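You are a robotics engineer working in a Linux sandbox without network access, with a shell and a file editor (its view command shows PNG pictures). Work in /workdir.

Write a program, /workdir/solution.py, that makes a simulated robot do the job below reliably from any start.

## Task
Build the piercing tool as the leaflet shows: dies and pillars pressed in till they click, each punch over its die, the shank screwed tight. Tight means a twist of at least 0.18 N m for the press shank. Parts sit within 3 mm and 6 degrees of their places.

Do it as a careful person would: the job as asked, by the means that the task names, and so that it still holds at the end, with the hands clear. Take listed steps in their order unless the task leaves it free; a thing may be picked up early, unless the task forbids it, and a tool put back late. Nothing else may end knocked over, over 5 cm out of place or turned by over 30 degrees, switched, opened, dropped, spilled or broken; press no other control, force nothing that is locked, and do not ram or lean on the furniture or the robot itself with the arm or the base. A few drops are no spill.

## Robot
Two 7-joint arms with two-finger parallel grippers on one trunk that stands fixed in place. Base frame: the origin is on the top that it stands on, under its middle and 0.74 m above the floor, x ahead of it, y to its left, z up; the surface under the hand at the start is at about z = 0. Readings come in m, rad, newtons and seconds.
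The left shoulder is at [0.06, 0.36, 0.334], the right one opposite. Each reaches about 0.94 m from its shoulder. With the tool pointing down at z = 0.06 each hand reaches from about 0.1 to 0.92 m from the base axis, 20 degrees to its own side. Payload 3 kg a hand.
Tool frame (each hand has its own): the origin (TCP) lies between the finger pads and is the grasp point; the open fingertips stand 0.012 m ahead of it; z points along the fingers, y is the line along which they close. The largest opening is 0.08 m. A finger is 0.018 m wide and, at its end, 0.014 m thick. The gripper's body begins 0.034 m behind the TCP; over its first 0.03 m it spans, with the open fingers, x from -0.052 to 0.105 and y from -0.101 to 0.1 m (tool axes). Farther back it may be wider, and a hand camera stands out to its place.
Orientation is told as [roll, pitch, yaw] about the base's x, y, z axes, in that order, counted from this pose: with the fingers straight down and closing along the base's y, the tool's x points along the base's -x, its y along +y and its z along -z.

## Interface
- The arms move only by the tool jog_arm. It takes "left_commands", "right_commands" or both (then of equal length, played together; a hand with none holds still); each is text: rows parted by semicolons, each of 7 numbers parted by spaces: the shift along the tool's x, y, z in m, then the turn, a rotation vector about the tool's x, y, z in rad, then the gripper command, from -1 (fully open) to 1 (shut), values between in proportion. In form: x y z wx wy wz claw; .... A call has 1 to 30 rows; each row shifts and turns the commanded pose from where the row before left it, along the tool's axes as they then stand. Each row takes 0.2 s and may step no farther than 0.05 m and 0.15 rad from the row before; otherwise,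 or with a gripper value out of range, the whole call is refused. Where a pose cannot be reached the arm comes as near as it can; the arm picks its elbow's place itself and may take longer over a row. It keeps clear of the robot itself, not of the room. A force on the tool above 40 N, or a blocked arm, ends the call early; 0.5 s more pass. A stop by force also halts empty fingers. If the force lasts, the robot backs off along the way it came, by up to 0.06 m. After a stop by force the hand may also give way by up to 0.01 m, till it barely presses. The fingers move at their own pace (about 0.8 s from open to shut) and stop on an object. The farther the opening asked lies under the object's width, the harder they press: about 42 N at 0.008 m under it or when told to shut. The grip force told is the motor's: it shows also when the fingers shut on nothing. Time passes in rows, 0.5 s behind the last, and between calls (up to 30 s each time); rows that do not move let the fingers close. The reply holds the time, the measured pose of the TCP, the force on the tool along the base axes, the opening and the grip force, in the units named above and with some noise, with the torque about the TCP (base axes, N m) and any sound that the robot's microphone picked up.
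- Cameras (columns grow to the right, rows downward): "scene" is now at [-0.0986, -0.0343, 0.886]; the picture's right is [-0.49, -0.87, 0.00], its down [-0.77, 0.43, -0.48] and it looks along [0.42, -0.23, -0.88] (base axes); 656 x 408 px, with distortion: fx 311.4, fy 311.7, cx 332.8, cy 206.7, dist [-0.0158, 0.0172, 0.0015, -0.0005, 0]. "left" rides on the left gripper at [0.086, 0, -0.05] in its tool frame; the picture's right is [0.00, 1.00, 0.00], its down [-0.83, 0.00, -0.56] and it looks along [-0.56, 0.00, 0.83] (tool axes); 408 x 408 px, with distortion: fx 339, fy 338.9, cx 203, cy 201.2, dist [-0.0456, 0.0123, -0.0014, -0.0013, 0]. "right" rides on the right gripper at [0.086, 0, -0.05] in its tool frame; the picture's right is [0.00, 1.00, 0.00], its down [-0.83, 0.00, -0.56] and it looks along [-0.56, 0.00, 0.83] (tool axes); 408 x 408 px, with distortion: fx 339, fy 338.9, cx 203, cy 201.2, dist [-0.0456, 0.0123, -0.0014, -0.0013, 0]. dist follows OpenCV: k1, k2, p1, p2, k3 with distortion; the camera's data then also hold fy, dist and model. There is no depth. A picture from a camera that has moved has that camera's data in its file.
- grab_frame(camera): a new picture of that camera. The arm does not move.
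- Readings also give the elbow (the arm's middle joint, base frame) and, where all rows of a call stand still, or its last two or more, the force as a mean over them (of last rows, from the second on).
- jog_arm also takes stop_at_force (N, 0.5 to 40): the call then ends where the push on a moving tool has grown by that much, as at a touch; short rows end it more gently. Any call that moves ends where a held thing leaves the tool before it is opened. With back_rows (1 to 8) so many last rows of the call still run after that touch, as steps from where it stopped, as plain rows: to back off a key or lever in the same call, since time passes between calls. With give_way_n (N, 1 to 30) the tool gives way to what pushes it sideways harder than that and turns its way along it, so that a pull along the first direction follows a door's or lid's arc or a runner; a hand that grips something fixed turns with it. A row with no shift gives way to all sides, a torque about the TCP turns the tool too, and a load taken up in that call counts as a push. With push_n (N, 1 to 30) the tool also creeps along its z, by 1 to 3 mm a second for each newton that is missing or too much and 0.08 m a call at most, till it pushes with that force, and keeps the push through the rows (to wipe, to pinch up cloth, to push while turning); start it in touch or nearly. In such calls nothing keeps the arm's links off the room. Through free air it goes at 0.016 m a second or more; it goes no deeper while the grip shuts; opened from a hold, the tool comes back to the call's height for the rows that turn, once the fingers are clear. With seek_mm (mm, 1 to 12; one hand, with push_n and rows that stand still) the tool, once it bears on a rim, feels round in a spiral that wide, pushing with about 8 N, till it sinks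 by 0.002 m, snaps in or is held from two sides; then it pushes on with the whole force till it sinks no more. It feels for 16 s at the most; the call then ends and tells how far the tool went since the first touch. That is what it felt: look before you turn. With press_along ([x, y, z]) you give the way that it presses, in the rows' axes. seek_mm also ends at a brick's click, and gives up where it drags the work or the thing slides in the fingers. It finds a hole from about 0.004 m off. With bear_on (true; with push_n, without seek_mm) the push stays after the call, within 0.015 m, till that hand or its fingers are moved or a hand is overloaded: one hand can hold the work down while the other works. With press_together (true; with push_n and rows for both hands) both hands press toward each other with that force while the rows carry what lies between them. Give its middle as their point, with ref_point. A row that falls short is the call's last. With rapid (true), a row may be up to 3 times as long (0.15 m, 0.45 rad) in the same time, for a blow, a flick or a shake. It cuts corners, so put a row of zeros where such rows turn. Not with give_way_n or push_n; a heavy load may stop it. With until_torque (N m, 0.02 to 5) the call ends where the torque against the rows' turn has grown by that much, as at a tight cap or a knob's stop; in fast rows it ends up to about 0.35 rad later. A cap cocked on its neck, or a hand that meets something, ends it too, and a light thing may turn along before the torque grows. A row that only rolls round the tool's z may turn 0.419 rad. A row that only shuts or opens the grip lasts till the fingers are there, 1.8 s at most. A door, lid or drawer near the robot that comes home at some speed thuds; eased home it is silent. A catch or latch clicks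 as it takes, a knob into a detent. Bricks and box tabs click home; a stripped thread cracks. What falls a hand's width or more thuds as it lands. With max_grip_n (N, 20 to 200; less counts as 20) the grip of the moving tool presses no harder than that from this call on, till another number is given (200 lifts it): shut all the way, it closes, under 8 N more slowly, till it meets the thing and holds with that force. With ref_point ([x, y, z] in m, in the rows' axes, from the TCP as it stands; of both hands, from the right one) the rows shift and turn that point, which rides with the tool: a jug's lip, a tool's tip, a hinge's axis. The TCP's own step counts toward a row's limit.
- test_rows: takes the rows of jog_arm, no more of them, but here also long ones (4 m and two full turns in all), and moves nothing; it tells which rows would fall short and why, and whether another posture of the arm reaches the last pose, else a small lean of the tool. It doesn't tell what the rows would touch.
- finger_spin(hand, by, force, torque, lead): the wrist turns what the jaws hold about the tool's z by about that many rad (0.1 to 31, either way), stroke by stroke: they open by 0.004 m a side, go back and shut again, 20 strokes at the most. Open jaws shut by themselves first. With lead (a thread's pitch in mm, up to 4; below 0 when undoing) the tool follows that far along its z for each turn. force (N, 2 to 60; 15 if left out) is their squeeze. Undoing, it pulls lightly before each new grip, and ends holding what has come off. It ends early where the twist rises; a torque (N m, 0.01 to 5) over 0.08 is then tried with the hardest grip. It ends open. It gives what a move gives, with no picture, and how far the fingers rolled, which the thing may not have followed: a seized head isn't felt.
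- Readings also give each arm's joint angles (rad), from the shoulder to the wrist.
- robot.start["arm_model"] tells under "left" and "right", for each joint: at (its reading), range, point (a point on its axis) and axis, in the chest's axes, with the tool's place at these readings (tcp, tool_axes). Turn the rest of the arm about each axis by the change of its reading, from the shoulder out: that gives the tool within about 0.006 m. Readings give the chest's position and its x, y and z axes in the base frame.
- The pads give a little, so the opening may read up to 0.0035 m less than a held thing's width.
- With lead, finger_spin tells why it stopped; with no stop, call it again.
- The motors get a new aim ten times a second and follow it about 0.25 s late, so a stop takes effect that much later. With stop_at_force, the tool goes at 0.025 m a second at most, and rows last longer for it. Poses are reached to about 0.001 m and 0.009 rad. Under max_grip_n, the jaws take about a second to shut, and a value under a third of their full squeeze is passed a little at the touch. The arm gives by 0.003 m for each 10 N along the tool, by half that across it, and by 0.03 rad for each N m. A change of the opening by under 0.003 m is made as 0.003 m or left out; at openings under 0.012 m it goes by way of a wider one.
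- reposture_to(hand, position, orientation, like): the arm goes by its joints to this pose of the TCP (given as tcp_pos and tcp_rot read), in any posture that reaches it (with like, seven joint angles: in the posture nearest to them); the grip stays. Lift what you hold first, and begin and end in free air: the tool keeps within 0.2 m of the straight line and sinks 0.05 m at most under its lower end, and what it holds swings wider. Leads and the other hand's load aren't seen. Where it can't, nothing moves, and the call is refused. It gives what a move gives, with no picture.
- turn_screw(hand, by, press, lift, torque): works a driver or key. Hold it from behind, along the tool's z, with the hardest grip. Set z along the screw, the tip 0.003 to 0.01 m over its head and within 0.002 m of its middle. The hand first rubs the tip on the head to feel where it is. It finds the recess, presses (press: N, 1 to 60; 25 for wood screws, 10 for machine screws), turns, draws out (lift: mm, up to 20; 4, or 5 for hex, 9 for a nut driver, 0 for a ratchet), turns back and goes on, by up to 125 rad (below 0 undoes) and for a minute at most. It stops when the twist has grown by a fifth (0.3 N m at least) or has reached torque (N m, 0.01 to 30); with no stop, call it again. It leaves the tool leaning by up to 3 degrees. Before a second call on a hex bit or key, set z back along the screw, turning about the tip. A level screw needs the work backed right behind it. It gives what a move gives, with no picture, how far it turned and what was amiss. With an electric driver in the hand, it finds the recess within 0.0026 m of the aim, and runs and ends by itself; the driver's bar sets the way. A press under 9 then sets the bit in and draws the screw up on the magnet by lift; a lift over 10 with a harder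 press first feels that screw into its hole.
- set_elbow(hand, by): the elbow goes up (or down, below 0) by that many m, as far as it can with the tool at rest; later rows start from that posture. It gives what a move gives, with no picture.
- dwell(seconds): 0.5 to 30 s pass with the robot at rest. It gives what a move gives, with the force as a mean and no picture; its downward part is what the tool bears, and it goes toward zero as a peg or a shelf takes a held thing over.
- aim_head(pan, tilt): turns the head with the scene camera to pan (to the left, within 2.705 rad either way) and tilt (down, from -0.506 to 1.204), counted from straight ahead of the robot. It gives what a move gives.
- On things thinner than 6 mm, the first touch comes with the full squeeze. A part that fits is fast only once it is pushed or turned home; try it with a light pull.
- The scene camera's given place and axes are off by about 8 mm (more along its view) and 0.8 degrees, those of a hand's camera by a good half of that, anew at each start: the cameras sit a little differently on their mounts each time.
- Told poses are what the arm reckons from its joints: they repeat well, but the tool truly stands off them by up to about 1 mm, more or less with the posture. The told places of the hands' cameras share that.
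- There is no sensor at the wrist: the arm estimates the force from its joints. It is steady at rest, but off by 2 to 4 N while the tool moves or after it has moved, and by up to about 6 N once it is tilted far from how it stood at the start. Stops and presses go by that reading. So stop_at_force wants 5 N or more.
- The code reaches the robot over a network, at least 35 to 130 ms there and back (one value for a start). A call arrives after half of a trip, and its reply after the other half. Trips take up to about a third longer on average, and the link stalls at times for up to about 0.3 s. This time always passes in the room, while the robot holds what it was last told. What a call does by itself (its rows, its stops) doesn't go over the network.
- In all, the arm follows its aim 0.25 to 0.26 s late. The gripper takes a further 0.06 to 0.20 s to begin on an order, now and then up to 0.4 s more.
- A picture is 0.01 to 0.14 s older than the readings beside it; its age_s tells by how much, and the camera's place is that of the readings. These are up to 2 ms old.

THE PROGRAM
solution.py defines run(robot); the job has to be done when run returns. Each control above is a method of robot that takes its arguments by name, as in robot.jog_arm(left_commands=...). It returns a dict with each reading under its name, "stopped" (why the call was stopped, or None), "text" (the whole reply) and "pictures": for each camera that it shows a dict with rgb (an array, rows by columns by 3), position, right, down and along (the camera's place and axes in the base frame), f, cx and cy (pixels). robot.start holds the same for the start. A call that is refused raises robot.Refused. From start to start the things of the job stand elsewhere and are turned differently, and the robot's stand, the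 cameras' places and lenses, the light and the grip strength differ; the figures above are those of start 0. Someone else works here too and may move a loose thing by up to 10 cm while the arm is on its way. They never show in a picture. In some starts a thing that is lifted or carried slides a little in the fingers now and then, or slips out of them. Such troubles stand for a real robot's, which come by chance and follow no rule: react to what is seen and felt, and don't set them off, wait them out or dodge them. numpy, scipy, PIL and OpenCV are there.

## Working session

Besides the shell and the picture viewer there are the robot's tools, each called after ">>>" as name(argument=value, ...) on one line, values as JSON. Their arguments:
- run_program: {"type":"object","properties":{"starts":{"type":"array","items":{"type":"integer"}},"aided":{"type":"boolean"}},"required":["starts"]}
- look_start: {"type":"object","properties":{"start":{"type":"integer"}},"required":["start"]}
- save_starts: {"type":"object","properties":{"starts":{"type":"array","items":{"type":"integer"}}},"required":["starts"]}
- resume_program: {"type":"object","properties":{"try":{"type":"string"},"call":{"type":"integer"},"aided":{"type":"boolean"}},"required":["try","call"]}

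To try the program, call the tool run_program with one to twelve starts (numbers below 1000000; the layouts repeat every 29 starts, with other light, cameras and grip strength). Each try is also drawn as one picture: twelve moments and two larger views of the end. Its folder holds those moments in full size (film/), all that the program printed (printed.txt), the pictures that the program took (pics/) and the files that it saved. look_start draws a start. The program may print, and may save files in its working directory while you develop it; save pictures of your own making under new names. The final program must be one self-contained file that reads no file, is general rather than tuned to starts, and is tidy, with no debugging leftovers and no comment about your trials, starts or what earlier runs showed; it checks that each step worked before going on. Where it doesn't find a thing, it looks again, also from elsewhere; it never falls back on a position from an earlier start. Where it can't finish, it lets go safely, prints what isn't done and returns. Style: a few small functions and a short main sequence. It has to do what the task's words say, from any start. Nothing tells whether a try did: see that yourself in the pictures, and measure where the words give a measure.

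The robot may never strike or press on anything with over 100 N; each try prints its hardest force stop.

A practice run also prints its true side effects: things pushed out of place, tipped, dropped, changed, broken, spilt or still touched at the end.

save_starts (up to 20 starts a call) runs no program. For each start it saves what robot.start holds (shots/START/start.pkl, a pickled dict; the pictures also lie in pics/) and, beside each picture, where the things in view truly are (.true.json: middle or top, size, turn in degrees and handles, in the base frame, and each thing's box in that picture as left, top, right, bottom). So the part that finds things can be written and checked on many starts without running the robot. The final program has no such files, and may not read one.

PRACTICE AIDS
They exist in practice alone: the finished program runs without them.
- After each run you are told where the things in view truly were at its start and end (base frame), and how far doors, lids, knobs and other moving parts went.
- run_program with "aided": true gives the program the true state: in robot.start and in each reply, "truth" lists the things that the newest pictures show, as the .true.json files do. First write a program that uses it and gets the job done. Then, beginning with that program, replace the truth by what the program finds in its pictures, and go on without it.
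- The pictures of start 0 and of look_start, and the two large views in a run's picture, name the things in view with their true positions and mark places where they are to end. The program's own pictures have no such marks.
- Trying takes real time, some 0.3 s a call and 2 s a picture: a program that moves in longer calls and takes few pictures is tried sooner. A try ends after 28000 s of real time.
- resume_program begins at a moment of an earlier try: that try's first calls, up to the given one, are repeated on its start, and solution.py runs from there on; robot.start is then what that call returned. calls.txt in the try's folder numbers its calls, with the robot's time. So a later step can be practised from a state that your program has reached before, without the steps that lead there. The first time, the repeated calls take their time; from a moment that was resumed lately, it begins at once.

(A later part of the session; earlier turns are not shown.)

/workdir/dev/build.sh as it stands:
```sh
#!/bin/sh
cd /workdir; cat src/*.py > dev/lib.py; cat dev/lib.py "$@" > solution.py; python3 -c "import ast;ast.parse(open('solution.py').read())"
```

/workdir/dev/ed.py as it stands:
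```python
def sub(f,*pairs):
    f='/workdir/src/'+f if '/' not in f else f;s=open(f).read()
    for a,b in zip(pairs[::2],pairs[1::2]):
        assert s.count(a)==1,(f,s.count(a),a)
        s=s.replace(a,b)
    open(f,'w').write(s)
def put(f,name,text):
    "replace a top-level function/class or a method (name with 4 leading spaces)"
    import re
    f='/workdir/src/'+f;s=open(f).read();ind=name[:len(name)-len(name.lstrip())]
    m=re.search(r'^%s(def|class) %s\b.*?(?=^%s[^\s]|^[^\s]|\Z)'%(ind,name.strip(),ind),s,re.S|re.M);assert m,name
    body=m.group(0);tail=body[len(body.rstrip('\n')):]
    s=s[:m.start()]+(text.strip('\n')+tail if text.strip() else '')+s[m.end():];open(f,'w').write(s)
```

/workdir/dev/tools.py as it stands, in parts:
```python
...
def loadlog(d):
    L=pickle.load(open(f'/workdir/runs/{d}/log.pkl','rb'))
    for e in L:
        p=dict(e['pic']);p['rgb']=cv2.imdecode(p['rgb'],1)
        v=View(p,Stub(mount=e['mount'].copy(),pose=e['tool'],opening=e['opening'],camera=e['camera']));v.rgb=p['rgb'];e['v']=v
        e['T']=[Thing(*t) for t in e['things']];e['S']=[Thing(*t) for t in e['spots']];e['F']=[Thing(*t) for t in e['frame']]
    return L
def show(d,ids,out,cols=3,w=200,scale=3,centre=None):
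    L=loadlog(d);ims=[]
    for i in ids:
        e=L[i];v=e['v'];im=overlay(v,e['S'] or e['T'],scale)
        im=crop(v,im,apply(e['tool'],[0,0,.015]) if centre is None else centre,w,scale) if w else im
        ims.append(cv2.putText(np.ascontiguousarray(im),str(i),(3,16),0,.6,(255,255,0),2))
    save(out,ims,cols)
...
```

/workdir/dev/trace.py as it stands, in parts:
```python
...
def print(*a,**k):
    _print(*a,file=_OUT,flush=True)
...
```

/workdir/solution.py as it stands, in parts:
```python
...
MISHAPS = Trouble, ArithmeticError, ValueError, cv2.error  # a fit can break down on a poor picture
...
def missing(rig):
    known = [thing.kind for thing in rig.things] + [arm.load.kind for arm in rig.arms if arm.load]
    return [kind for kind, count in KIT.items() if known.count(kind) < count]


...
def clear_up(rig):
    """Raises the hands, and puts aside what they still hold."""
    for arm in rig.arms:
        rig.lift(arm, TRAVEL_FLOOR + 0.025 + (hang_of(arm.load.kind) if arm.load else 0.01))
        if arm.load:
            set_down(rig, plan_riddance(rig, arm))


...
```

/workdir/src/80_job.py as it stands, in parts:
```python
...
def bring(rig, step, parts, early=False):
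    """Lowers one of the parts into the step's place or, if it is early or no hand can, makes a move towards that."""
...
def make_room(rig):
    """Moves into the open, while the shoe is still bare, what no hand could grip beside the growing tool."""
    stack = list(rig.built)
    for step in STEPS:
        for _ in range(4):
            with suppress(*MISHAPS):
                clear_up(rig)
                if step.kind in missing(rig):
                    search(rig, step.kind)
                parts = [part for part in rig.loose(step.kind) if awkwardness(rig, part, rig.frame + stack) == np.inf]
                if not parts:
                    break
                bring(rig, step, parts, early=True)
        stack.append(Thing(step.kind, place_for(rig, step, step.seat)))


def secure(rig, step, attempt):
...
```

```bash
cd /workdir; cut -c1-250 runs/053_start77/trace.txt | grep -v " rep " | head -60; grep -A22 ">> shove" runs/053_start2003/trace.txt | grep -v " rep " | cut -c1-200
```

```text
    #1 jog l t2 [380.  534.9 400.1] F [-0.4 -0.4 -2.4] w79.9 sl0.56 
    #2 jog r t4 [520.4  43.5 399.9] F [ 0.2  0.1 -1.3] w79.9 sl1.14 
  find [('punch plate', 0.62, [122.0, -165.0, 0.0], 0), ('holder', 0.58, [446.0, 314.0, -0.0], 0), ('shoe', 0.49, [270.0, 168.0, 0.0], 0)]
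  cal ['punch plate', 'holder', 'shoe'] dict_values([array([-3.6, -2. , -3.6, -7.3,  0.7, -7.1]), array([-1.1,  3.2,  0.9, -1.3, -1.5, -7.5])]) [0.   0.   0.   0.   0.8  0.79 0.   0.   0.   0.74 0.84 0.79]
  find [('holder', 0.76, [449.0, 313.0, 0.0], 0)]
  find [('spring', 0.84, [287.0, 343.0, 0.0], 0), ('small die', 0.83, [137.0, 101.0, 0.0], 0), ('spring', 0.83, [219.0, 29.0, 0.0], 0), ('stripper', 0.8, [169.0, 243.0, 0.0], 0), ('punch plate', 0.78, [127.0, -166.0, 0.0], 0), ('large die', 0.76, [48
  missing []
  >> plan_clearing #49
  >> drag #49
    #50 jog r t110 [337.   71.1 388.6] F [-0.5  0.7 -2. ] w0.0 sl1.05 
   spot v12 stripper 0.63 [0.5 1.6 0.  0.  0.  0.8]
    #54 jog r t117 [143.4 195.9  32.3] F [ 0.9  0.  -0.1] w0.0 sl0.89 
    #55 jog r t120 [143.6 195.6  22.3] F [-1.  -0.1 -0.6] w0.0 sl0.90 {'stopped': 'stopped in row 15 (right hand): force'}
    #56 jog r t121 [143.6 195.7  22.3] F [-1.3 -2.   4.6] w0.0 sl0.90 
    #57 jog r t124 [143.4 146.6  22.3] F [0.2 1.2 2.1] w0.0 sl0.73 
    #58 jog r t127 [143.5 144.8 140.6] F [-0.9 -0.3 -1.3] w0.0 sl0.68 
  >> search #58
   spot v13 small die 0.75 [10.2 -8.3  0.   0.  -0.  -0.1]
   spot v13 collar 0.69 [ 1.5 -0.2  0.   0.   0.   0.1]
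  find [('stripper', 0.76, [144.0, 148.0, 0.0], 0)]
  missing []
  known pillar [501.3 370.8  52. ]
  known pillar [466.5 332.2  52. ]
  known spring [286.6 342.6  14. ]
  known small die [137.2 101.1   9.5]
  known spring [218.6  28.6  14. ]
  known punch plate [ 127.1 -166.3   18. ]
  known large die [482.7 200.    9.5]
  known large punch [363.3 341.1  31. ]
  known collar [199.3  73.8   6. ]
  known collar [225.3 -44.    6. ]
  known shank [369.4 109.3  18. ]
  known small punch [471.1 248.2  31. ]
  known stripper [143.6 147.8   5. ]
!! #61 experiment ends
Stopped, since experiment ends. Not done: large die, small die, pillar, pillar, collar, collar, stripper, spring, spring, punch plate, large punch, small punch, shank
  >> withdraw #61
end cpu109
  >> shove spring [166.7 309.4   0. ] [-13.5   0.   33. ]
    #69 jog r t145 [311.7   6.2 149.5] F [ 0.1  0.2 -0.7] w40.0 sl0.45 
   spot v18 spring 0.63 [-0.5 -0.4  0.   0.   0.   0. ]
    #76 jog r t156 [178.  302.1  54.1] F [ 1.6 -2.2 -1.3] w40.0 sl0.92 
   spot v19 spring 0.61 [ 0.9 -0.2  0.   0.   0.   0. ]
    #79 jog r t159 [178.9 302.3  33.6] F [ 0.7 -2.1  0.1] w40.0 sl0.87 
    #80 jog r t161 [178.9 302.3  33.3] F [ 0.9 -1.7 -0.2] w24.4 sl0.87 
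    #81 jog r t162 [178.3 302.1  36.5] F [ 0.5 -1.1 -1.9] w24.4 foot [166.8 308.9   3.2] sl0.88 
    #82 jog r t168 [179.6 241.6  35.5] F [ 1.3 -0.9 -0.9] w24.4 foot [168.1 248.4   2.2] sl0.98 
    #83 jog r t173 [180.5 200.6  34.8] F [ 0.9 -2.2 -1.2] w24.4 foot [169.  207.4   1.5] sl0.90 
    #84 jog r t174 [180.6 200.8  33.3] F [ 0.8 -1.6  2. ] w24.4 foot [169.1 207.7   0. ] sl0.90 
    #85 jog r t175 [180.4 201.   32.2] F [ 0.8 -1.1 -1.1] w34.5 sl0.90 
    #86 jog r t177 [180.6 200.4  51.5] F [ 1.4 -2.3 -1.7] w34.5 sl0.88 
    #87 jog r t179 [180.5 200.3 144.5] F [ 0.7 -0.5 -1.7] w34.5 sl0.84 
  shoved True
  known pillar [582.3 389.3  52. ]
  known pillar [548.9 349.4  52. ]
  known punch plate [311.4   5.6  18. ]
  known spring [438.2 138.7  14. ]
```

```bash
cd /workdir && cat > tmp/c7.py <<'E'
import sys; sys.path[:0]=['/workdir/dev']
from tools import *
L=loadlog('053_start77')
for i in (10,11,12,13):
    print(i,L[i]['call'],[(t['name'],t['centre'],t['yaw']) for t in L[i]['truth'] if 'stripper plate' in t['name'] or 'small die' in t['name']])
show('053_start77',[12,13],'tmp/o.png',2,0,2)
E
python3 tmp/c7.py; ls runs/053_start77/film; sed -n 50,62p runs/053_start77/calls.txt
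```

```text
10 46 [('black stripper plate', [0.169, 0.243, 0.005], -118.0), ('small die button', [0.137, 0.101, 0.01], -70.0)]
11 49 [('black stripper plate', [0.169, 0.243, 0.005], -118.0), ('small die button', [0.137, 0.101, 0.01], -70.0)]
12 53 [('black stripper plate', [0.169, 0.243, 0.005], -118.0), ('small die button', [0.137, 0.101, 0.01], -70.0)]
13 61 [('black stripper plate', [0.142, 0.147, 0.005], -117.0), ('small die button', [0.147, 0.092, 0.01], -60.0)]
00_0s.png
01_13s.png
02_20s.png
03_32s.png
04_43s.png
05_55s.png
06_61s.png
07_71s.png
08_110s.png
09_124s.png
10_139s.png
11_150s.png
50 109.7 s jog_arm
51 112.2 s reposture_to
52 113.3 s dwell
53 113.4 s grab_frame
54 116.9 s jog_arm
55 120.5 s jog_arm
56 121.3 s jog_arm
57 124.5 s jog_arm
58 127.1 s jog_arm
59 129.6 s reposture_to
60 130.7 s dwell
61 130.8 s grab_frame
62 139.0 s reposture_to
```

View /workdir/runs/053_start77/film.png

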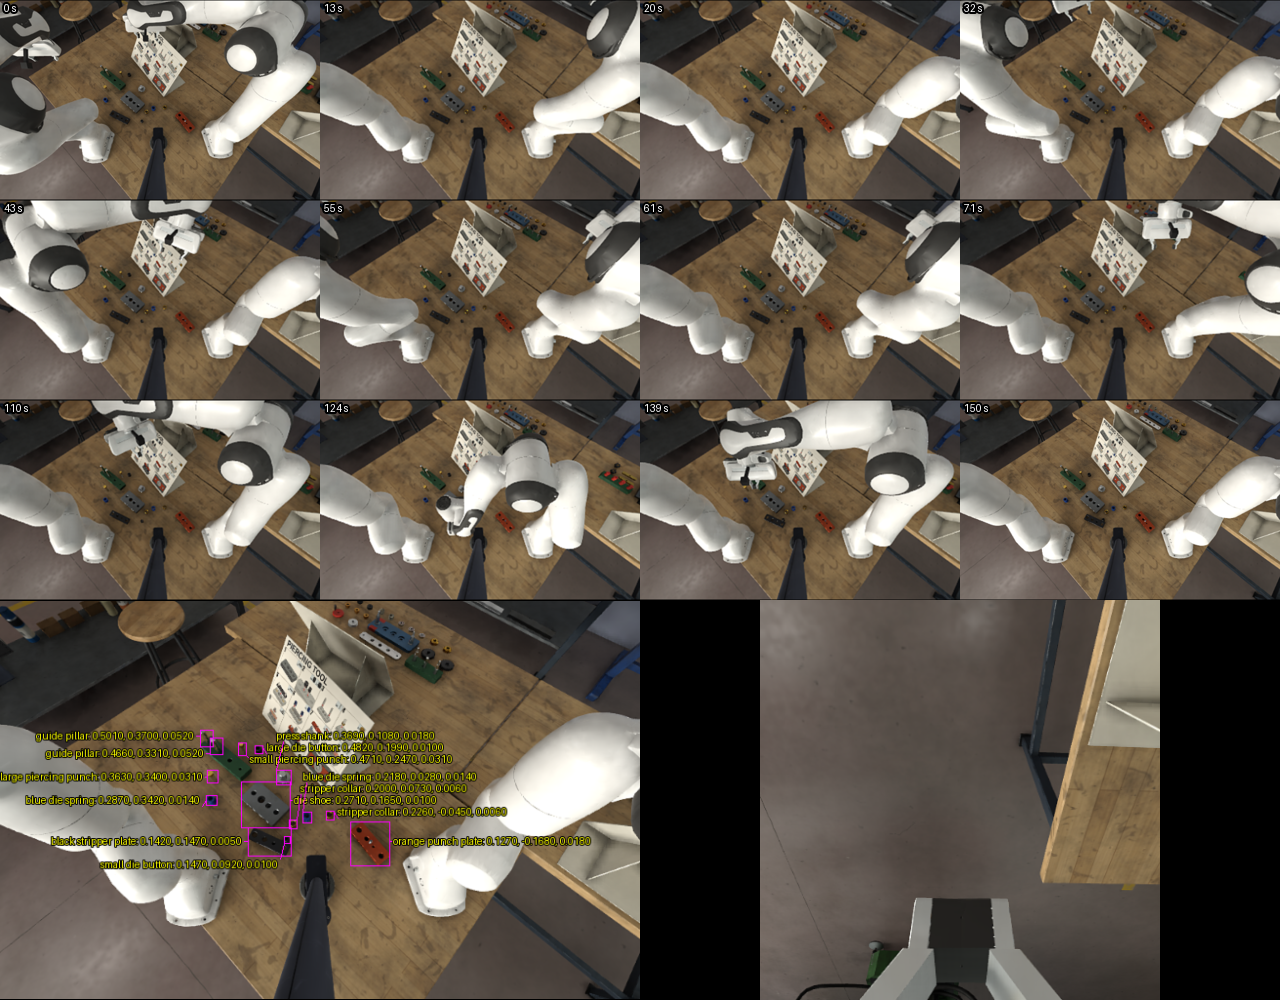

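```bash
cd /workdir/dev && python3 - <<'E'
from ed import *
sub('80_job.py','''            with suppress(*MISHAPS):
                clear_up(rig)
                if step.kind in missing(rig):''','''            try:
                clear_up(rig)
                if step.kind in missing(rig):''','''                bring(rig, step, parts, early=True)
''','''                bring(rig, step, parts, early=True)
            except MISHAPS as trouble:
                print(f"{step.kind}: {trouble}")
''')
E
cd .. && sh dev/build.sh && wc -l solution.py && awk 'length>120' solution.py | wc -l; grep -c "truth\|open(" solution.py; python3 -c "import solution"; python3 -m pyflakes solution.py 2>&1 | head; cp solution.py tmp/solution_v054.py
```

```text
1808 solution.py
0
0
python3.13: No module named pyflakes
```

>>> run_program(starts=[2005,2006,2007,2008,2009])

```text
start 2005: the program ran to its end; ended at 1467 s after 644 calls; force stops 0; side effects: none; picture: runs/054_start2005/film.png
truly, at the start (base frame, m): die shoe middle [0.307, 0.391, 0.01], turned 135.0 degrees; stripper collar middle [0.26, -0.048, 0.006], turned 93.0 degrees; blue die spring middle [0.197, 0.111, 0.014], turned -148.0 degrees; stripper collar middle [0.069, 0.151, 0.006], turned 42.0 degrees; blue die spring middle [0.3, 0.241, 0.014], turned -133.0 degrees; large piercing punch middle [0.215, 0.171, 0.031], turned 174.0 degrees; small piercing punch middle [0.152, 0.082, 0.031], turned 6.0 degrees; black stripper plate middle [0.215, 0.331, 0.005], turned 141.0 degrees; orange punch plate middle [0.332, 0.149, 0.018], turned 71.0 degrees; guide pillar middle [0.555, 0.399, 0.052], turned -145.0 degrees; guide pillar middle [0.513, 0.369, 0.052], turned -145.0 degrees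; large die button middle [0.521, 0.511, 0.01], turned 12.0 degrees; small die button middle [0.388, 0.258, 0.01], turned -128.0 degrees; press shank middle [0.573, 0.272, 0.018], turned -110.0 degrees; piercing tool leaflet middle [0.564, 0.001, 0.133], turned -131.0 degrees; pillar and punch holder middle [0.492, 0.354, 0.012], turned -145.0 degrees
truly, at the end (base frame, m): die shoe middle [0.307, 0.391, 0.01], turned 134.0 degrees; large piercing punch middle [0.318, 0.38, 0.065], turned -114.0 degrees; black stripper plate middle [0.307, 0.392, 0.037], turned 134.0 degrees; orange punch plate middle [0.307, 0.391, 0.088], turned 135.0 degrees; guide pillar middle [0.271, 0.428, 0.051], turned -151.0 degrees; guide pillar middle [0.343, 0.354, 0.051], turned -151.0 degrees; press shank middle [0.307, 0.391, 0.114], turned 112.0 degrees
stripper: the stripper can't be made out in the fingers
The tool is built: the dies and pillars have clicked, the rest is seated, and the shank is tight.

start 2006: the program ran to its end; ended at 1221 s after 562 calls; force stops 0; side effects: none; picture: runs/054_start2006/film.png
truly, at the start (base frame, m): die shoe middle [0.279, 0.275, 0.01], turned 56.0 degrees; stripper collar middle [0.187, 0.045, 0.006], turned -49.0 degrees; blue die spring middle [0.276, -0.022, 0.014], turned -132.0 degrees; stripper collar middle [0.408, 0.06, 0.006], turned -49.0 degrees; blue die spring middle [0.094, 0.21, 0.014], turned -175.0 degrees; large piercing punch middle [0.291, 0.114, 0.031], turned 63.0 degrees; small piercing punch middle [0.455, 0.493, 0.031], turned 85.0 degrees; black stripper plate middle [0.12, 0.107, 0.005], turned 14.0 degrees; orange punch plate middle [0.209, -0.144, 0.018], turned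 -169.0 degrees; guide pillar middle [0.533, 0.367, 0.052], turned -134.0 degrees; guide pillar middle [0.496, 0.33, 0.052], turned -134.0 degrees; large die button middle [0.449, 0.189, 0.01], turned -76.0 degrees; small die button middle [0.264, 0.396, 0.01], turned 58.0 degrees; press shank middle [0.372, 0.17, 0.018], turned 140.0 degrees; piercing tool leaflet middle [0.594, 0.035, 0.133], turned -139.0 degrees; pillar and punch holder middle [0.478, 0.311, 0.012], turned -134.0 degrees
truly, at the end (base frame, m): die shoe middle [0.279, 0.276, 0.01], turned 56.0 degrees; blue die spring middle [0.25, 0.232, 0.056], turned -166.0 degrees; blue die spring middle [0.308, 0.319, 0.056], turned 165.0 degrees; large piercing punch middle [0.27, 0.262, 0.065], turned 34.0 degrees; small piercing punch middle [0.288, 0.289, 0.065], turned 99.0 degrees; black stripper plate middle [0.279, 0.275, 0.037], turned 56.0 degrees; orange punch plate middle [0.279, 0.275, 0.088], turned 57.0 degrees; guide pillar middle [0.308, 0.319, 0.051], turned -34.0 degrees; guide pillar middle [0.25, 0.232, 0.051], turned -49.0 degrees; press shank middle [0.279, 0.275, 0.114], turned 71.0 degrees
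large die: the large die is not where it was
The tool is built: the dies and pillars have clicked, the rest is seated, and the shank is tight.

start 2007: the program ran to its end; ended at 1425 s after 588 calls; force stops 1, the hardest at 40 N; side effects: none; picture: runs/054_start2007/film.png
truly, at the start (base frame, m): die shoe middle [0.332, -0.233, 0.01], turned -45.0 degrees; stripper collar middle [0.402, -0.417, 0.006], turned 154.0 degrees; blue die spring middle [0.592, -0.473, 0.014], turned 12.0 degrees; stripper collar middle [0.388, -0.334, 0.006], turned 104.0 degrees; large piercing punch middle [0.235, -0.237, 0.031], turned -158.0 degrees; small piercing punch middle [0.313, -0.108, 0.031], turned -51.0 degrees; black stripper plate middle [0.163, -0.281, 0.005], turned -21.0 degrees; orange punch plate middle [0.452, -0.194, 0.018], turned 161.0 degrees; guide pillar middle [0.142, 0.03, 0.052], turned -21.0 degrees; guide pillar middle [0.191, 0.011, 0.052], turned -21.0 degrees; large die button middle [0.474, -0.351, 0.01], turned -58.0 degrees; small die button middle [0.152, -0.101, 0.01], turned 59.0 degrees; press shank middle [0.03, -0.191, 0.018], turned -45.0 degrees; piercing tool leaflet middle [0.625, -0.096, 0.133], turned -44.0 degrees; reducer leaflet middle [0.605, 0.323, 0.133], turned 135.0 degrees
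truly, at the end (base frame, m): die shoe middle [0.332, -0.233, 0.01], turned -45.0 degrees; small piercing punch middle [0.344, -0.244, 0.065], turned -99.0 degrees; black stripper plate middle [0.332, -0.233, 0.037], turned -45.0 degrees; orange punch plate middle [0.332, -0.233, 0.088], turned -44.0 degrees; guide pillar middle [0.369, -0.27, 0.051], turned -91.0 degrees; guide pillar middle [0.296, -0.197, 0.051], turned -105.0 degrees; press shank middle [0.332, -0.233, 0.114], turned 138.0 degrees
The tool is built: the dies and pillars have clicked, the rest is seated, and the shank is tight.

start 2008: the program ran to its end; ended at 1255 s after 551 calls; force stops 0; side effects: none; picture: runs/054_start2008/film.png
truly, at the start (base frame, m): die shoe middle [0.356, -0.19, 0.01], turned 138.0 degrees; stripper collar middle [0.631, -0.368, 0.006], turned 28.0 degrees; blue die spring middle [0.687, -0.4, 0.014], turned 13.0 degrees; stripper collar middle [0.317, -0.515, 0.006], turned -61.0 degrees; blue die spring middle [0.355, -0.394, 0.014], turned 178.0 degrees; large piercing punch middle [0.199, -0.322, 0.031], turned 37.0 degrees; small piercing punch middle [0.188, -0.272, 0.031], turned 35.0 degrees; black stripper plate middle [0.443, -0.36, 0.005], turned -44.0 degrees; orange punch plate middle [0.526, -0.28, 0.018], turned 15.0 degrees; guide pillar middle [0.138, 0.012, 0.052], turned -46.0 degrees; guide pillar middle [0.174, -0.025, 0.052], turned -46.0 degrees; large die button middle [0.298, -0.272, 0.01], turned -166.0 degrees; small die button middle [0.337, -0.052, 0.01], turned 174.0 degrees; press shank middle [0.149, -0.163, 0.018], turned 122.0 degrees; piercing tool leaflet middle [0.571, -0.021, 0.133],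 turned -48.0 degrees
truly, at the end (base frame, m): die shoe middle [0.357, -0.19, 0.01], turned 138.0 degrees; small piercing punch middle [0.345, -0.18, 0.065], turned 111.0 degrees; black stripper plate middle [0.356, -0.19, 0.037], turned 138.0 degrees; orange punch plate middle [0.357, -0.19, 0.088], turned 139.0 degrees; guide pillar middle [0.318, -0.156, 0.051], turned -42.0 degrees; guide pillar middle [0.395, -0.225, 0.051], turned 64.0 degrees; press shank middle [0.357, -0.19, 0.114], turned -146.0 degrees
The tool is built: the dies and pillars have clicked, the rest is seated, and the shank is tight.

start 2009: the program ran to its end; ended at 1182 s after 541 calls; force stops 0; side effects: none; picture: runs/054_start2009/film.png
truly, at the start (base frame, m): die shoe middle [0.406, -0.17, 0.01], turned -144.0 degrees; stripper collar middle [0.576, -0.432, 0.006], turned 130.0 degrees; blue die spring middle [0.241, -0.234, 0.014], turned -25.0 degrees; stripper collar middle [0.282, -0.469, 0.006], turned -26.0 degrees; blue die spring middle [0.296, -0.276, 0.014], turned -84.0 degrees; large piercing punch middle [0.171, -0.188, 0.031], turned 41.0 degrees; small piercing punch middle [0.35, -0.095, 0.031], turned -131.0 degrees; black stripper plate middle [0.387, -0.417, 0.005], turned 33.0 degrees; orange punch plate middle [0.513, -0.276, 0.018], turned -143.0 degrees; guide pillar middle [0.158, 0.007, 0.052], turned -64.0 degrees; guide pillar middle [0.181, -0.039, 0.052], turned -64.0 degrees; large die button middle [0.214, 0.059, 0.01], turned 45.0 degrees; small die button middle [0.259, -0.382, 0.01], turned -55.0 degrees; press shank middle [0.321, -0.045, 0.018], turned -43.0 degrees; piercing tool leaflet middle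 [0.56, -0.021, 0.133], turned -41.0 degrees
truly, at the end (base frame, m): die shoe middle [0.406, -0.17, 0.01], turned -144.0 degrees; blue die spring middle [0.364, -0.201, 0.056], turned -19.0 degrees; small piercing punch middle [0.394, -0.179, 0.065], turned -41.0 degrees; black stripper plate middle [0.406, -0.17, 0.037], turned -144.0 degrees; orange punch plate middle [0.407, -0.17, 0.088], turned -143.0 degrees; guide pillar middle [0.364, -0.2, 0.051], turned -173.0 degrees; guide pillar middle [0.448, -0.139, 0.051], turned 172.0 degrees; press shank middle [0.407, -0.17, 0.114], turned -99.0 degrees
The tool is built: the dies and pillars have clicked, the rest is seated, and the shank is tight.
```

```bash
cd /workdir && cmp solution.py tmp/solution_v054.py && echo same; ls runs | tail -6; ls runs/054_start2005/film; for s in 5 6 7 8 9; do tail -3 runs/054_start200$s/printed.txt; done
```

```text
same
053_start99
054_start2005
054_start2006
054_start2007
054_start2008
054_start2009
00_0s.png
01_39s.png
02_105s.png
03_156s.png
04_222s.png
05_321s.png
06_497s.png
07_718s.png
08_939s.png
09_1096s.png
10_1285s.png
11_1467s.png
stripper: the stripper can't be made out in the fingers
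The tool is built: the dies and pillars have clicked, the rest is seated, and the shank is tight.
large die: the large die is not where it was
The tool is built: the dies and pillars have clicked, the rest is seated, and the shank is tight.
The tool is built: the dies and pillars have clicked, the rest is seated, and the shank is tight.
The tool is built: the dies and pillars have clicked, the rest is seated, and the shank is tight.
The tool is built: the dies and pillars have clicked, the rest is seated, and the shank is tight.
```

View /workdir/runs/054_start2005/film.png

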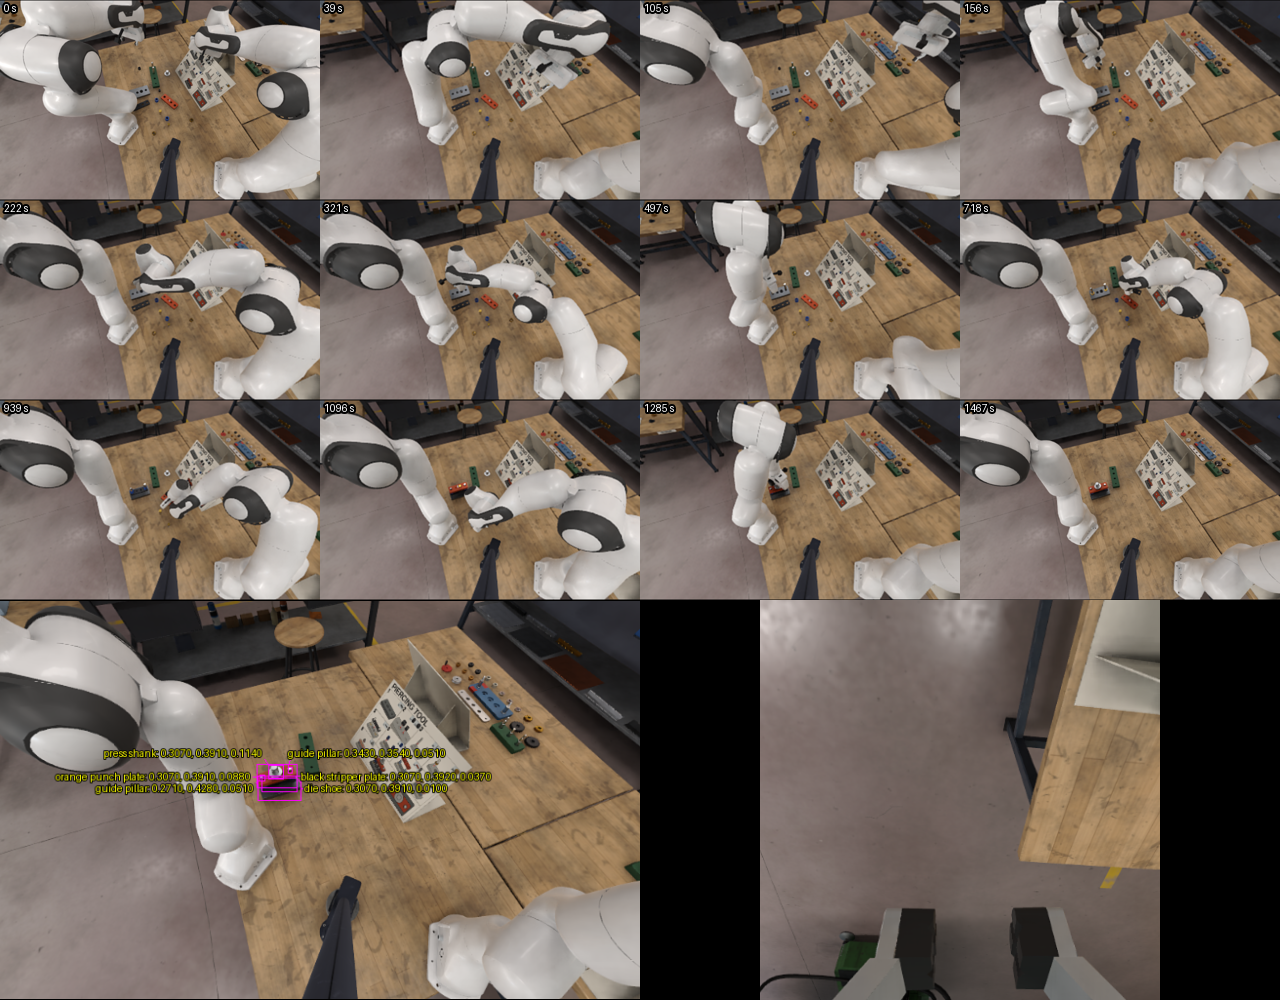

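>>> run_program(starts=[2010,2011,2012,2013,2014])

```text
start 2010: the program ran to its end; ended at 1356 s after 601 calls; force stops 1, the hardest at 40 N; side effects: none; picture: runs/055_start2010/film.png
truly, at the start (base frame, m): die shoe middle [0.341, -0.234, 0.01], turned -58.0 degrees; stripper collar middle [0.678, -0.362, 0.006], turned 156.0 degrees; stripper collar middle [0.4, -0.498, 0.006], turned 19.0 degrees; blue die spring middle [0.574, -0.493, 0.014], turned -54.0 degrees; large piercing punch middle [0.19, -0.23, 0.031], turned 71.0 degrees; black stripper plate middle [0.41, -0.425, 0.005], turned -40.0 degrees; orange punch plate middle [0.514, -0.335, 0.018], turned -19.0 degrees; guide pillar middle [0.187, 0.037, 0.052], turned -52.0 degrees; guide pillar middle [0.219, -0.004, 0.052], turned -52.0 degrees; large die button middle [0.24, -0.325, 0.01], turned -77.0 degrees; small die button middle [0.453, -0.168, 0.01], turned -58.0 degrees; press shank middle [0.009, -0.129, 0.018], turned 65.0 degrees; piercing tool leaflet middle [0.569, -0.026, 0.133], turned -49.0 degrees
truly, at the end (base frame, m): die shoe middle [0.342, -0.234, 0.01], turned -58.0 degrees; blue die spring middle [0.314, -0.19, 0.056], turned 158.0 degrees; large piercing punch middle [0.333, -0.221, 0.065], turned -152.0 degrees; black stripper plate middle [0.342, -0.235, 0.037], turned -58.0 degrees; orange punch plate middle [0.342, -0.235, 0.088], turned -58.0 degrees; guide pillar middle [0.369, -0.279, 0.051], turned -89.0 degrees; guide pillar middle [0.314, -0.19, 0.051], turned 62.0 degrees; press shank middle [0.342, -0.235, 0.114], turned 122.0 degrees
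The tool is built: the dies and pillars have clicked, the rest is seated, and the shank is tight.

start 2011: the program ran to its end; ended at 1301 s after 592 calls; force stops 1, the hardest at 40 N; side effects: none; picture: runs/055_start2011/film.png
truly, at the start (base frame, m): die shoe middle [0.332, -0.233, 0.01], turned -45.0 degrees; stripper collar middle [0.592, -0.322, 0.006], turned 83.0 degrees; blue die spring middle [0.249, -0.283, 0.014], turned 173.0 degrees; stripper collar middle [0.415, -0.333, 0.006], turned -55.0 degrees; blue die spring middle [0.469, -0.429, 0.014], turned 19.0 degrees; large piercing punch middle [0.365, -0.353, 0.031], turned -16.0 degrees; small piercing punch middle [0.355, -0.07, 0.031], turned 1.0 degrees; black stripper plate middle [0.573, -0.467, 0.005], turned -164.0 degrees; orange punch plate middle [0.479, -0.219, 0.018], turned -54.0 degrees; guide pillar middle [0.134, -0.043, 0.052], turned -58.0 degrees; guide pillar middle [0.161, -0.087, 0.052], turned -58.0 degrees; large die button middle [0.255, 0.053, 0.01], turned -51.0 degrees; small die button middle [0.083, 0.064, 0.01], turned -25.0 degrees; press shank middle [0.37, -0.138, 0.018], turned -41.0 degrees; piercing tool leaflet middle [0.563, -0.042, 0.133], turned -44.0 degrees
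truly, at the end (base frame, m): die shoe middle [0.332, -0.234, 0.01], turned -45.0 degrees; blue die spring middle [0.296, -0.197, 0.056], turned -82.0 degrees; blue die spring middle [0.369, -0.271, 0.056], turned 101.0 degrees; large piercing punch middle [0.32, -0.223, 0.065], turned 112.0 degrees; black stripper plate middle [0.332, -0.234, 0.037], turned -46.0 degrees; orange punch plate middle [0.332, -0.234, 0.088], turned -45.0 degrees; guide pillar middle [0.368, -0.271, 0.051], turned 45.0 degrees; guide pillar middle [0.295, -0.197, 0.051], turned 0.0 degrees; press shank middle [0.332, -0.234, 0.114], turned 2.0 degrees
small die: the small die is not where it was
small die: the small die slipped out
The tool is built: the dies and pillars have clicked, the rest is seated, and the shank is tight.

start 2012: the program ran to its end; ended at 1322 s after 592 calls; force stops 0; side effects: none; picture: runs/055_start2012/film.png
truly, at the start (base frame, m): die shoe middle [0.285, -0.5, 0.01], turned -113.0 degrees; stripper collar middle [0.52, -0.547, 0.006], turned -94.0 degrees; blue die spring middle [0.607, -0.343, 0.014], turned -30.0 degrees; stripper collar middle [0.482, -0.205, 0.006], turned -81.0 degrees; blue die spring middle [0.161, -0.217, 0.014], turned -86.0 degrees; large piercing punch middle [0.21, -0.333, 0.031], turned 159.0 degrees; small piercing punch middle [0.113, -0.204, 0.031], turned -136.0 degrees; black stripper plate middle [0.377, -0.135, 0.005], turned -35.0 degrees; orange punch plate middle [0.41, -0.375, 0.018], turned -150.0 degrees; guide pillar middle [0.131, -0.005, 0.052], turned -58.0 degrees; guide pillar middle [0.159, -0.049, 0.052], turned -58.0 degrees; large die button middle [0.509, -0.319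, 0.01], turned 94.0 degrees; small die button middle [0.307, -0.216, 0.01], turned 162.0 degrees; press shank middle [0.278, 0.002, 0.018], turned 22.0 degrees; piercing tool leaflet middle [0.565, -0.025, 0.133], turned -55.0 degrees; reducer leaflet middle [0.605, 0.323, 0.133], turned 135.0 degrees
truly, at the end (base frame, m): die shoe middle [0.285, -0.5, 0.01], turned -113.0 degrees; large piercing punch middle [0.291, -0.485, 0.065], turned -168.0 degrees; black stripper plate middle [0.285, -0.5, 0.037], turned -113.0 degrees; orange punch plate middle [0.285, -0.5, 0.088], turned -113.0 degrees; guide pillar middle [0.265, -0.548, 0.051], turned -114.0 degrees; guide pillar middle [0.305, -0.452, 0.051], turned 67.0 degrees; press shank middle [0.285, -0.5, 0.114], turned 115.0 degrees
The tool is built: the dies and pillars have clicked, the rest is seated, and the shank is tight.

start 2013: the program ran to its end; ended at 1490 s after 605 calls; force stops 0; side effects: none; picture: runs/055_start2013/film.png
truly, at the start (base frame, m): die shoe middle [0.354, -0.264, 0.01], turned -48.0 degrees; stripper collar middle [0.334, -0.37, 0.006], turned 57.0 degrees; blue die spring middle [0.541, -0.43, 0.014], turned -67.0 degrees; stripper collar middle [0.367, -0.496, 0.006], turned 149.0 degrees; blue die spring middle [0.482, -0.133, 0.014], turned -156.0 degrees; large piercing punch middle [0.066, -0.208, 0.031], turned -137.0 degrees; small piercing punch middle [0.371, -0.131, 0.031], turned -27.0 degrees; black stripper plate middle [0.246, -0.409, 0.005], turned -73.0 degrees; orange punch plate middle [0.535, -0.284, 0.018], turned 145.0 degrees; guide pillar middle [0.119, -0.044, 0.052], turned -53.0 degrees; guide pillar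 middle [0.15, -0.085, 0.052], turned -53.0 degrees; large die button middle [0.213, 0.138, 0.01], turned 159.0 degrees; small die button middle [0.282, -0.119, 0.01], turned 26.0 degrees; press shank middle [0.146, -0.273, 0.018], turned -96.0 degrees; piercing tool leaflet middle [0.591, -0.022, 0.133], turned -45.0 degrees
truly, at the end (base frame, m): die shoe middle [0.355, -0.265, 0.01], turned -48.0 degrees; small piercing punch middle [0.366, -0.277, 0.065], turned -55.0 degrees; black stripper plate middle [0.355, -0.265, 0.037], turned -48.0 degrees; orange punch plate middle [0.355, -0.265, 0.088], turned -47.0 degrees; guide pillar middle [0.39, -0.303, 0.051], turned 42.0 degrees; guide pillar middle [0.32, -0.226, 0.051], turned 57.0 degrees; press shank middle [0.355, -0.265, 0.114], turned 114.0 degrees
shank: the shank is not where it was
stripper: the stripper slipped out
spring: the spring slipped out
The tool is built: the dies and pillars have clicked, the rest is seated, and the shank is tight.

start 2014: the program ran to its end; ended at 1381 s after 614 calls; force stops 0; side effects: none; picture: runs/055_start2014/film.png
truly, at the start (base frame, m): die shoe middle [0.251, 0.34, 0.01], turned -120.0 degrees; stripper collar middle [0.301, -0.019, 0.006], turned -153.0 degrees; blue die spring middle [0.281, 0.118, 0.014], turned -103.0 degrees; stripper collar middle [0.338, 0.281, 0.006], turned 47.0 degrees; blue die spring middle [0.332, 0.053, 0.014], turned 14.0 degrees; large piercing punch middle [0.57, 0.306, 0.031], turned -80.0 degrees; small piercing punch middle [0.357, 0.217, 0.031], turned -59.0 degrees; black stripper plate middle [0.185, 0.054, 0.005], turned 70.0 degrees; orange punch plate middle [0.498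, 0.213, 0.018], turned 54.0 degrees; guide pillar middle [0.564, 0.409, 0.052], turned -135.0 degrees; guide pillar middle [0.528, 0.372, 0.052], turned -135.0 degrees; large die button middle [0.472, 0.52, 0.01], turned 127.0 degrees; small die button middle [0.471, 0.416, 0.01], turned 118.0 degrees; press shank middle [0.37, 0.446, 0.018], turned -91.0 degrees; piercing tool leaflet middle [0.53, 0.0, 0.133], turned -134.0 degrees; pillar and punch holder middle [0.509, 0.354, 0.012], turned -135.0 degrees
truly, at the end (base frame, m): die shoe middle [0.251, 0.34, 0.01], turned -121.0 degrees; blue die spring middle [0.225, 0.295, 0.056], turned 165.0 degrees; black stripper plate middle [0.251, 0.34, 0.037], turned -121.0 degrees; orange punch plate middle [0.251, 0.34, 0.088], turned -120.0 degrees; guide pillar middle [0.224, 0.296, 0.051], turned 179.0 degrees; guide pillar middle [0.277, 0.385, 0.051], turned -61.0 degrees; press shank middle [0.251, 0.34, 0.114], turned -52.0 degrees
The tool is built: the dies and pillars have clicked, the rest is seated, and the shank is tight.
```

```bash
cd /workdir && cmp solution.py tmp/solution_v054.py && cat > tmp/c9.py <<'E'
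import glob,cv2,numpy as np
ims=[];ends=[]
for d in sorted(glob.glob('/workdir/runs/05[45]_start*')):
    fs=sorted([f for f in glob.glob(d+'/pics/*.png') if 'scene' not in f],key=lambda f:int(f.split('/')[-1].split('_')[0]))
    im=cv2.imread(fs[-1])[104:364,74:334];im=cv2.resize(im,(400,400),interpolation=cv2.INTER_CUBIC)
    ims.append(cv2.putText(im,d[-4:],(4,20),0,.7,(0,255,255),2))
    e=cv2.imread(sorted(glob.glob(d+'/film/*.png'))[-1]);ends.append(cv2.putText(cv2.resize(e,(656,408)),d[-4:],(4,20),0,.7,(0,255,255),2))
for name,l,c in(('o',ims,4),('o2',ends,3)):
    while len(l)%c: l.append(l[0]*0)
    cv2.imwrite(f'/workdir/tmp/{name}.png',np.vstack([np.hstack(l[i:i+c]) for i in range(0,len(l),c)]))
E
python3 tmp/c9.py
```

```text
(no output)
```

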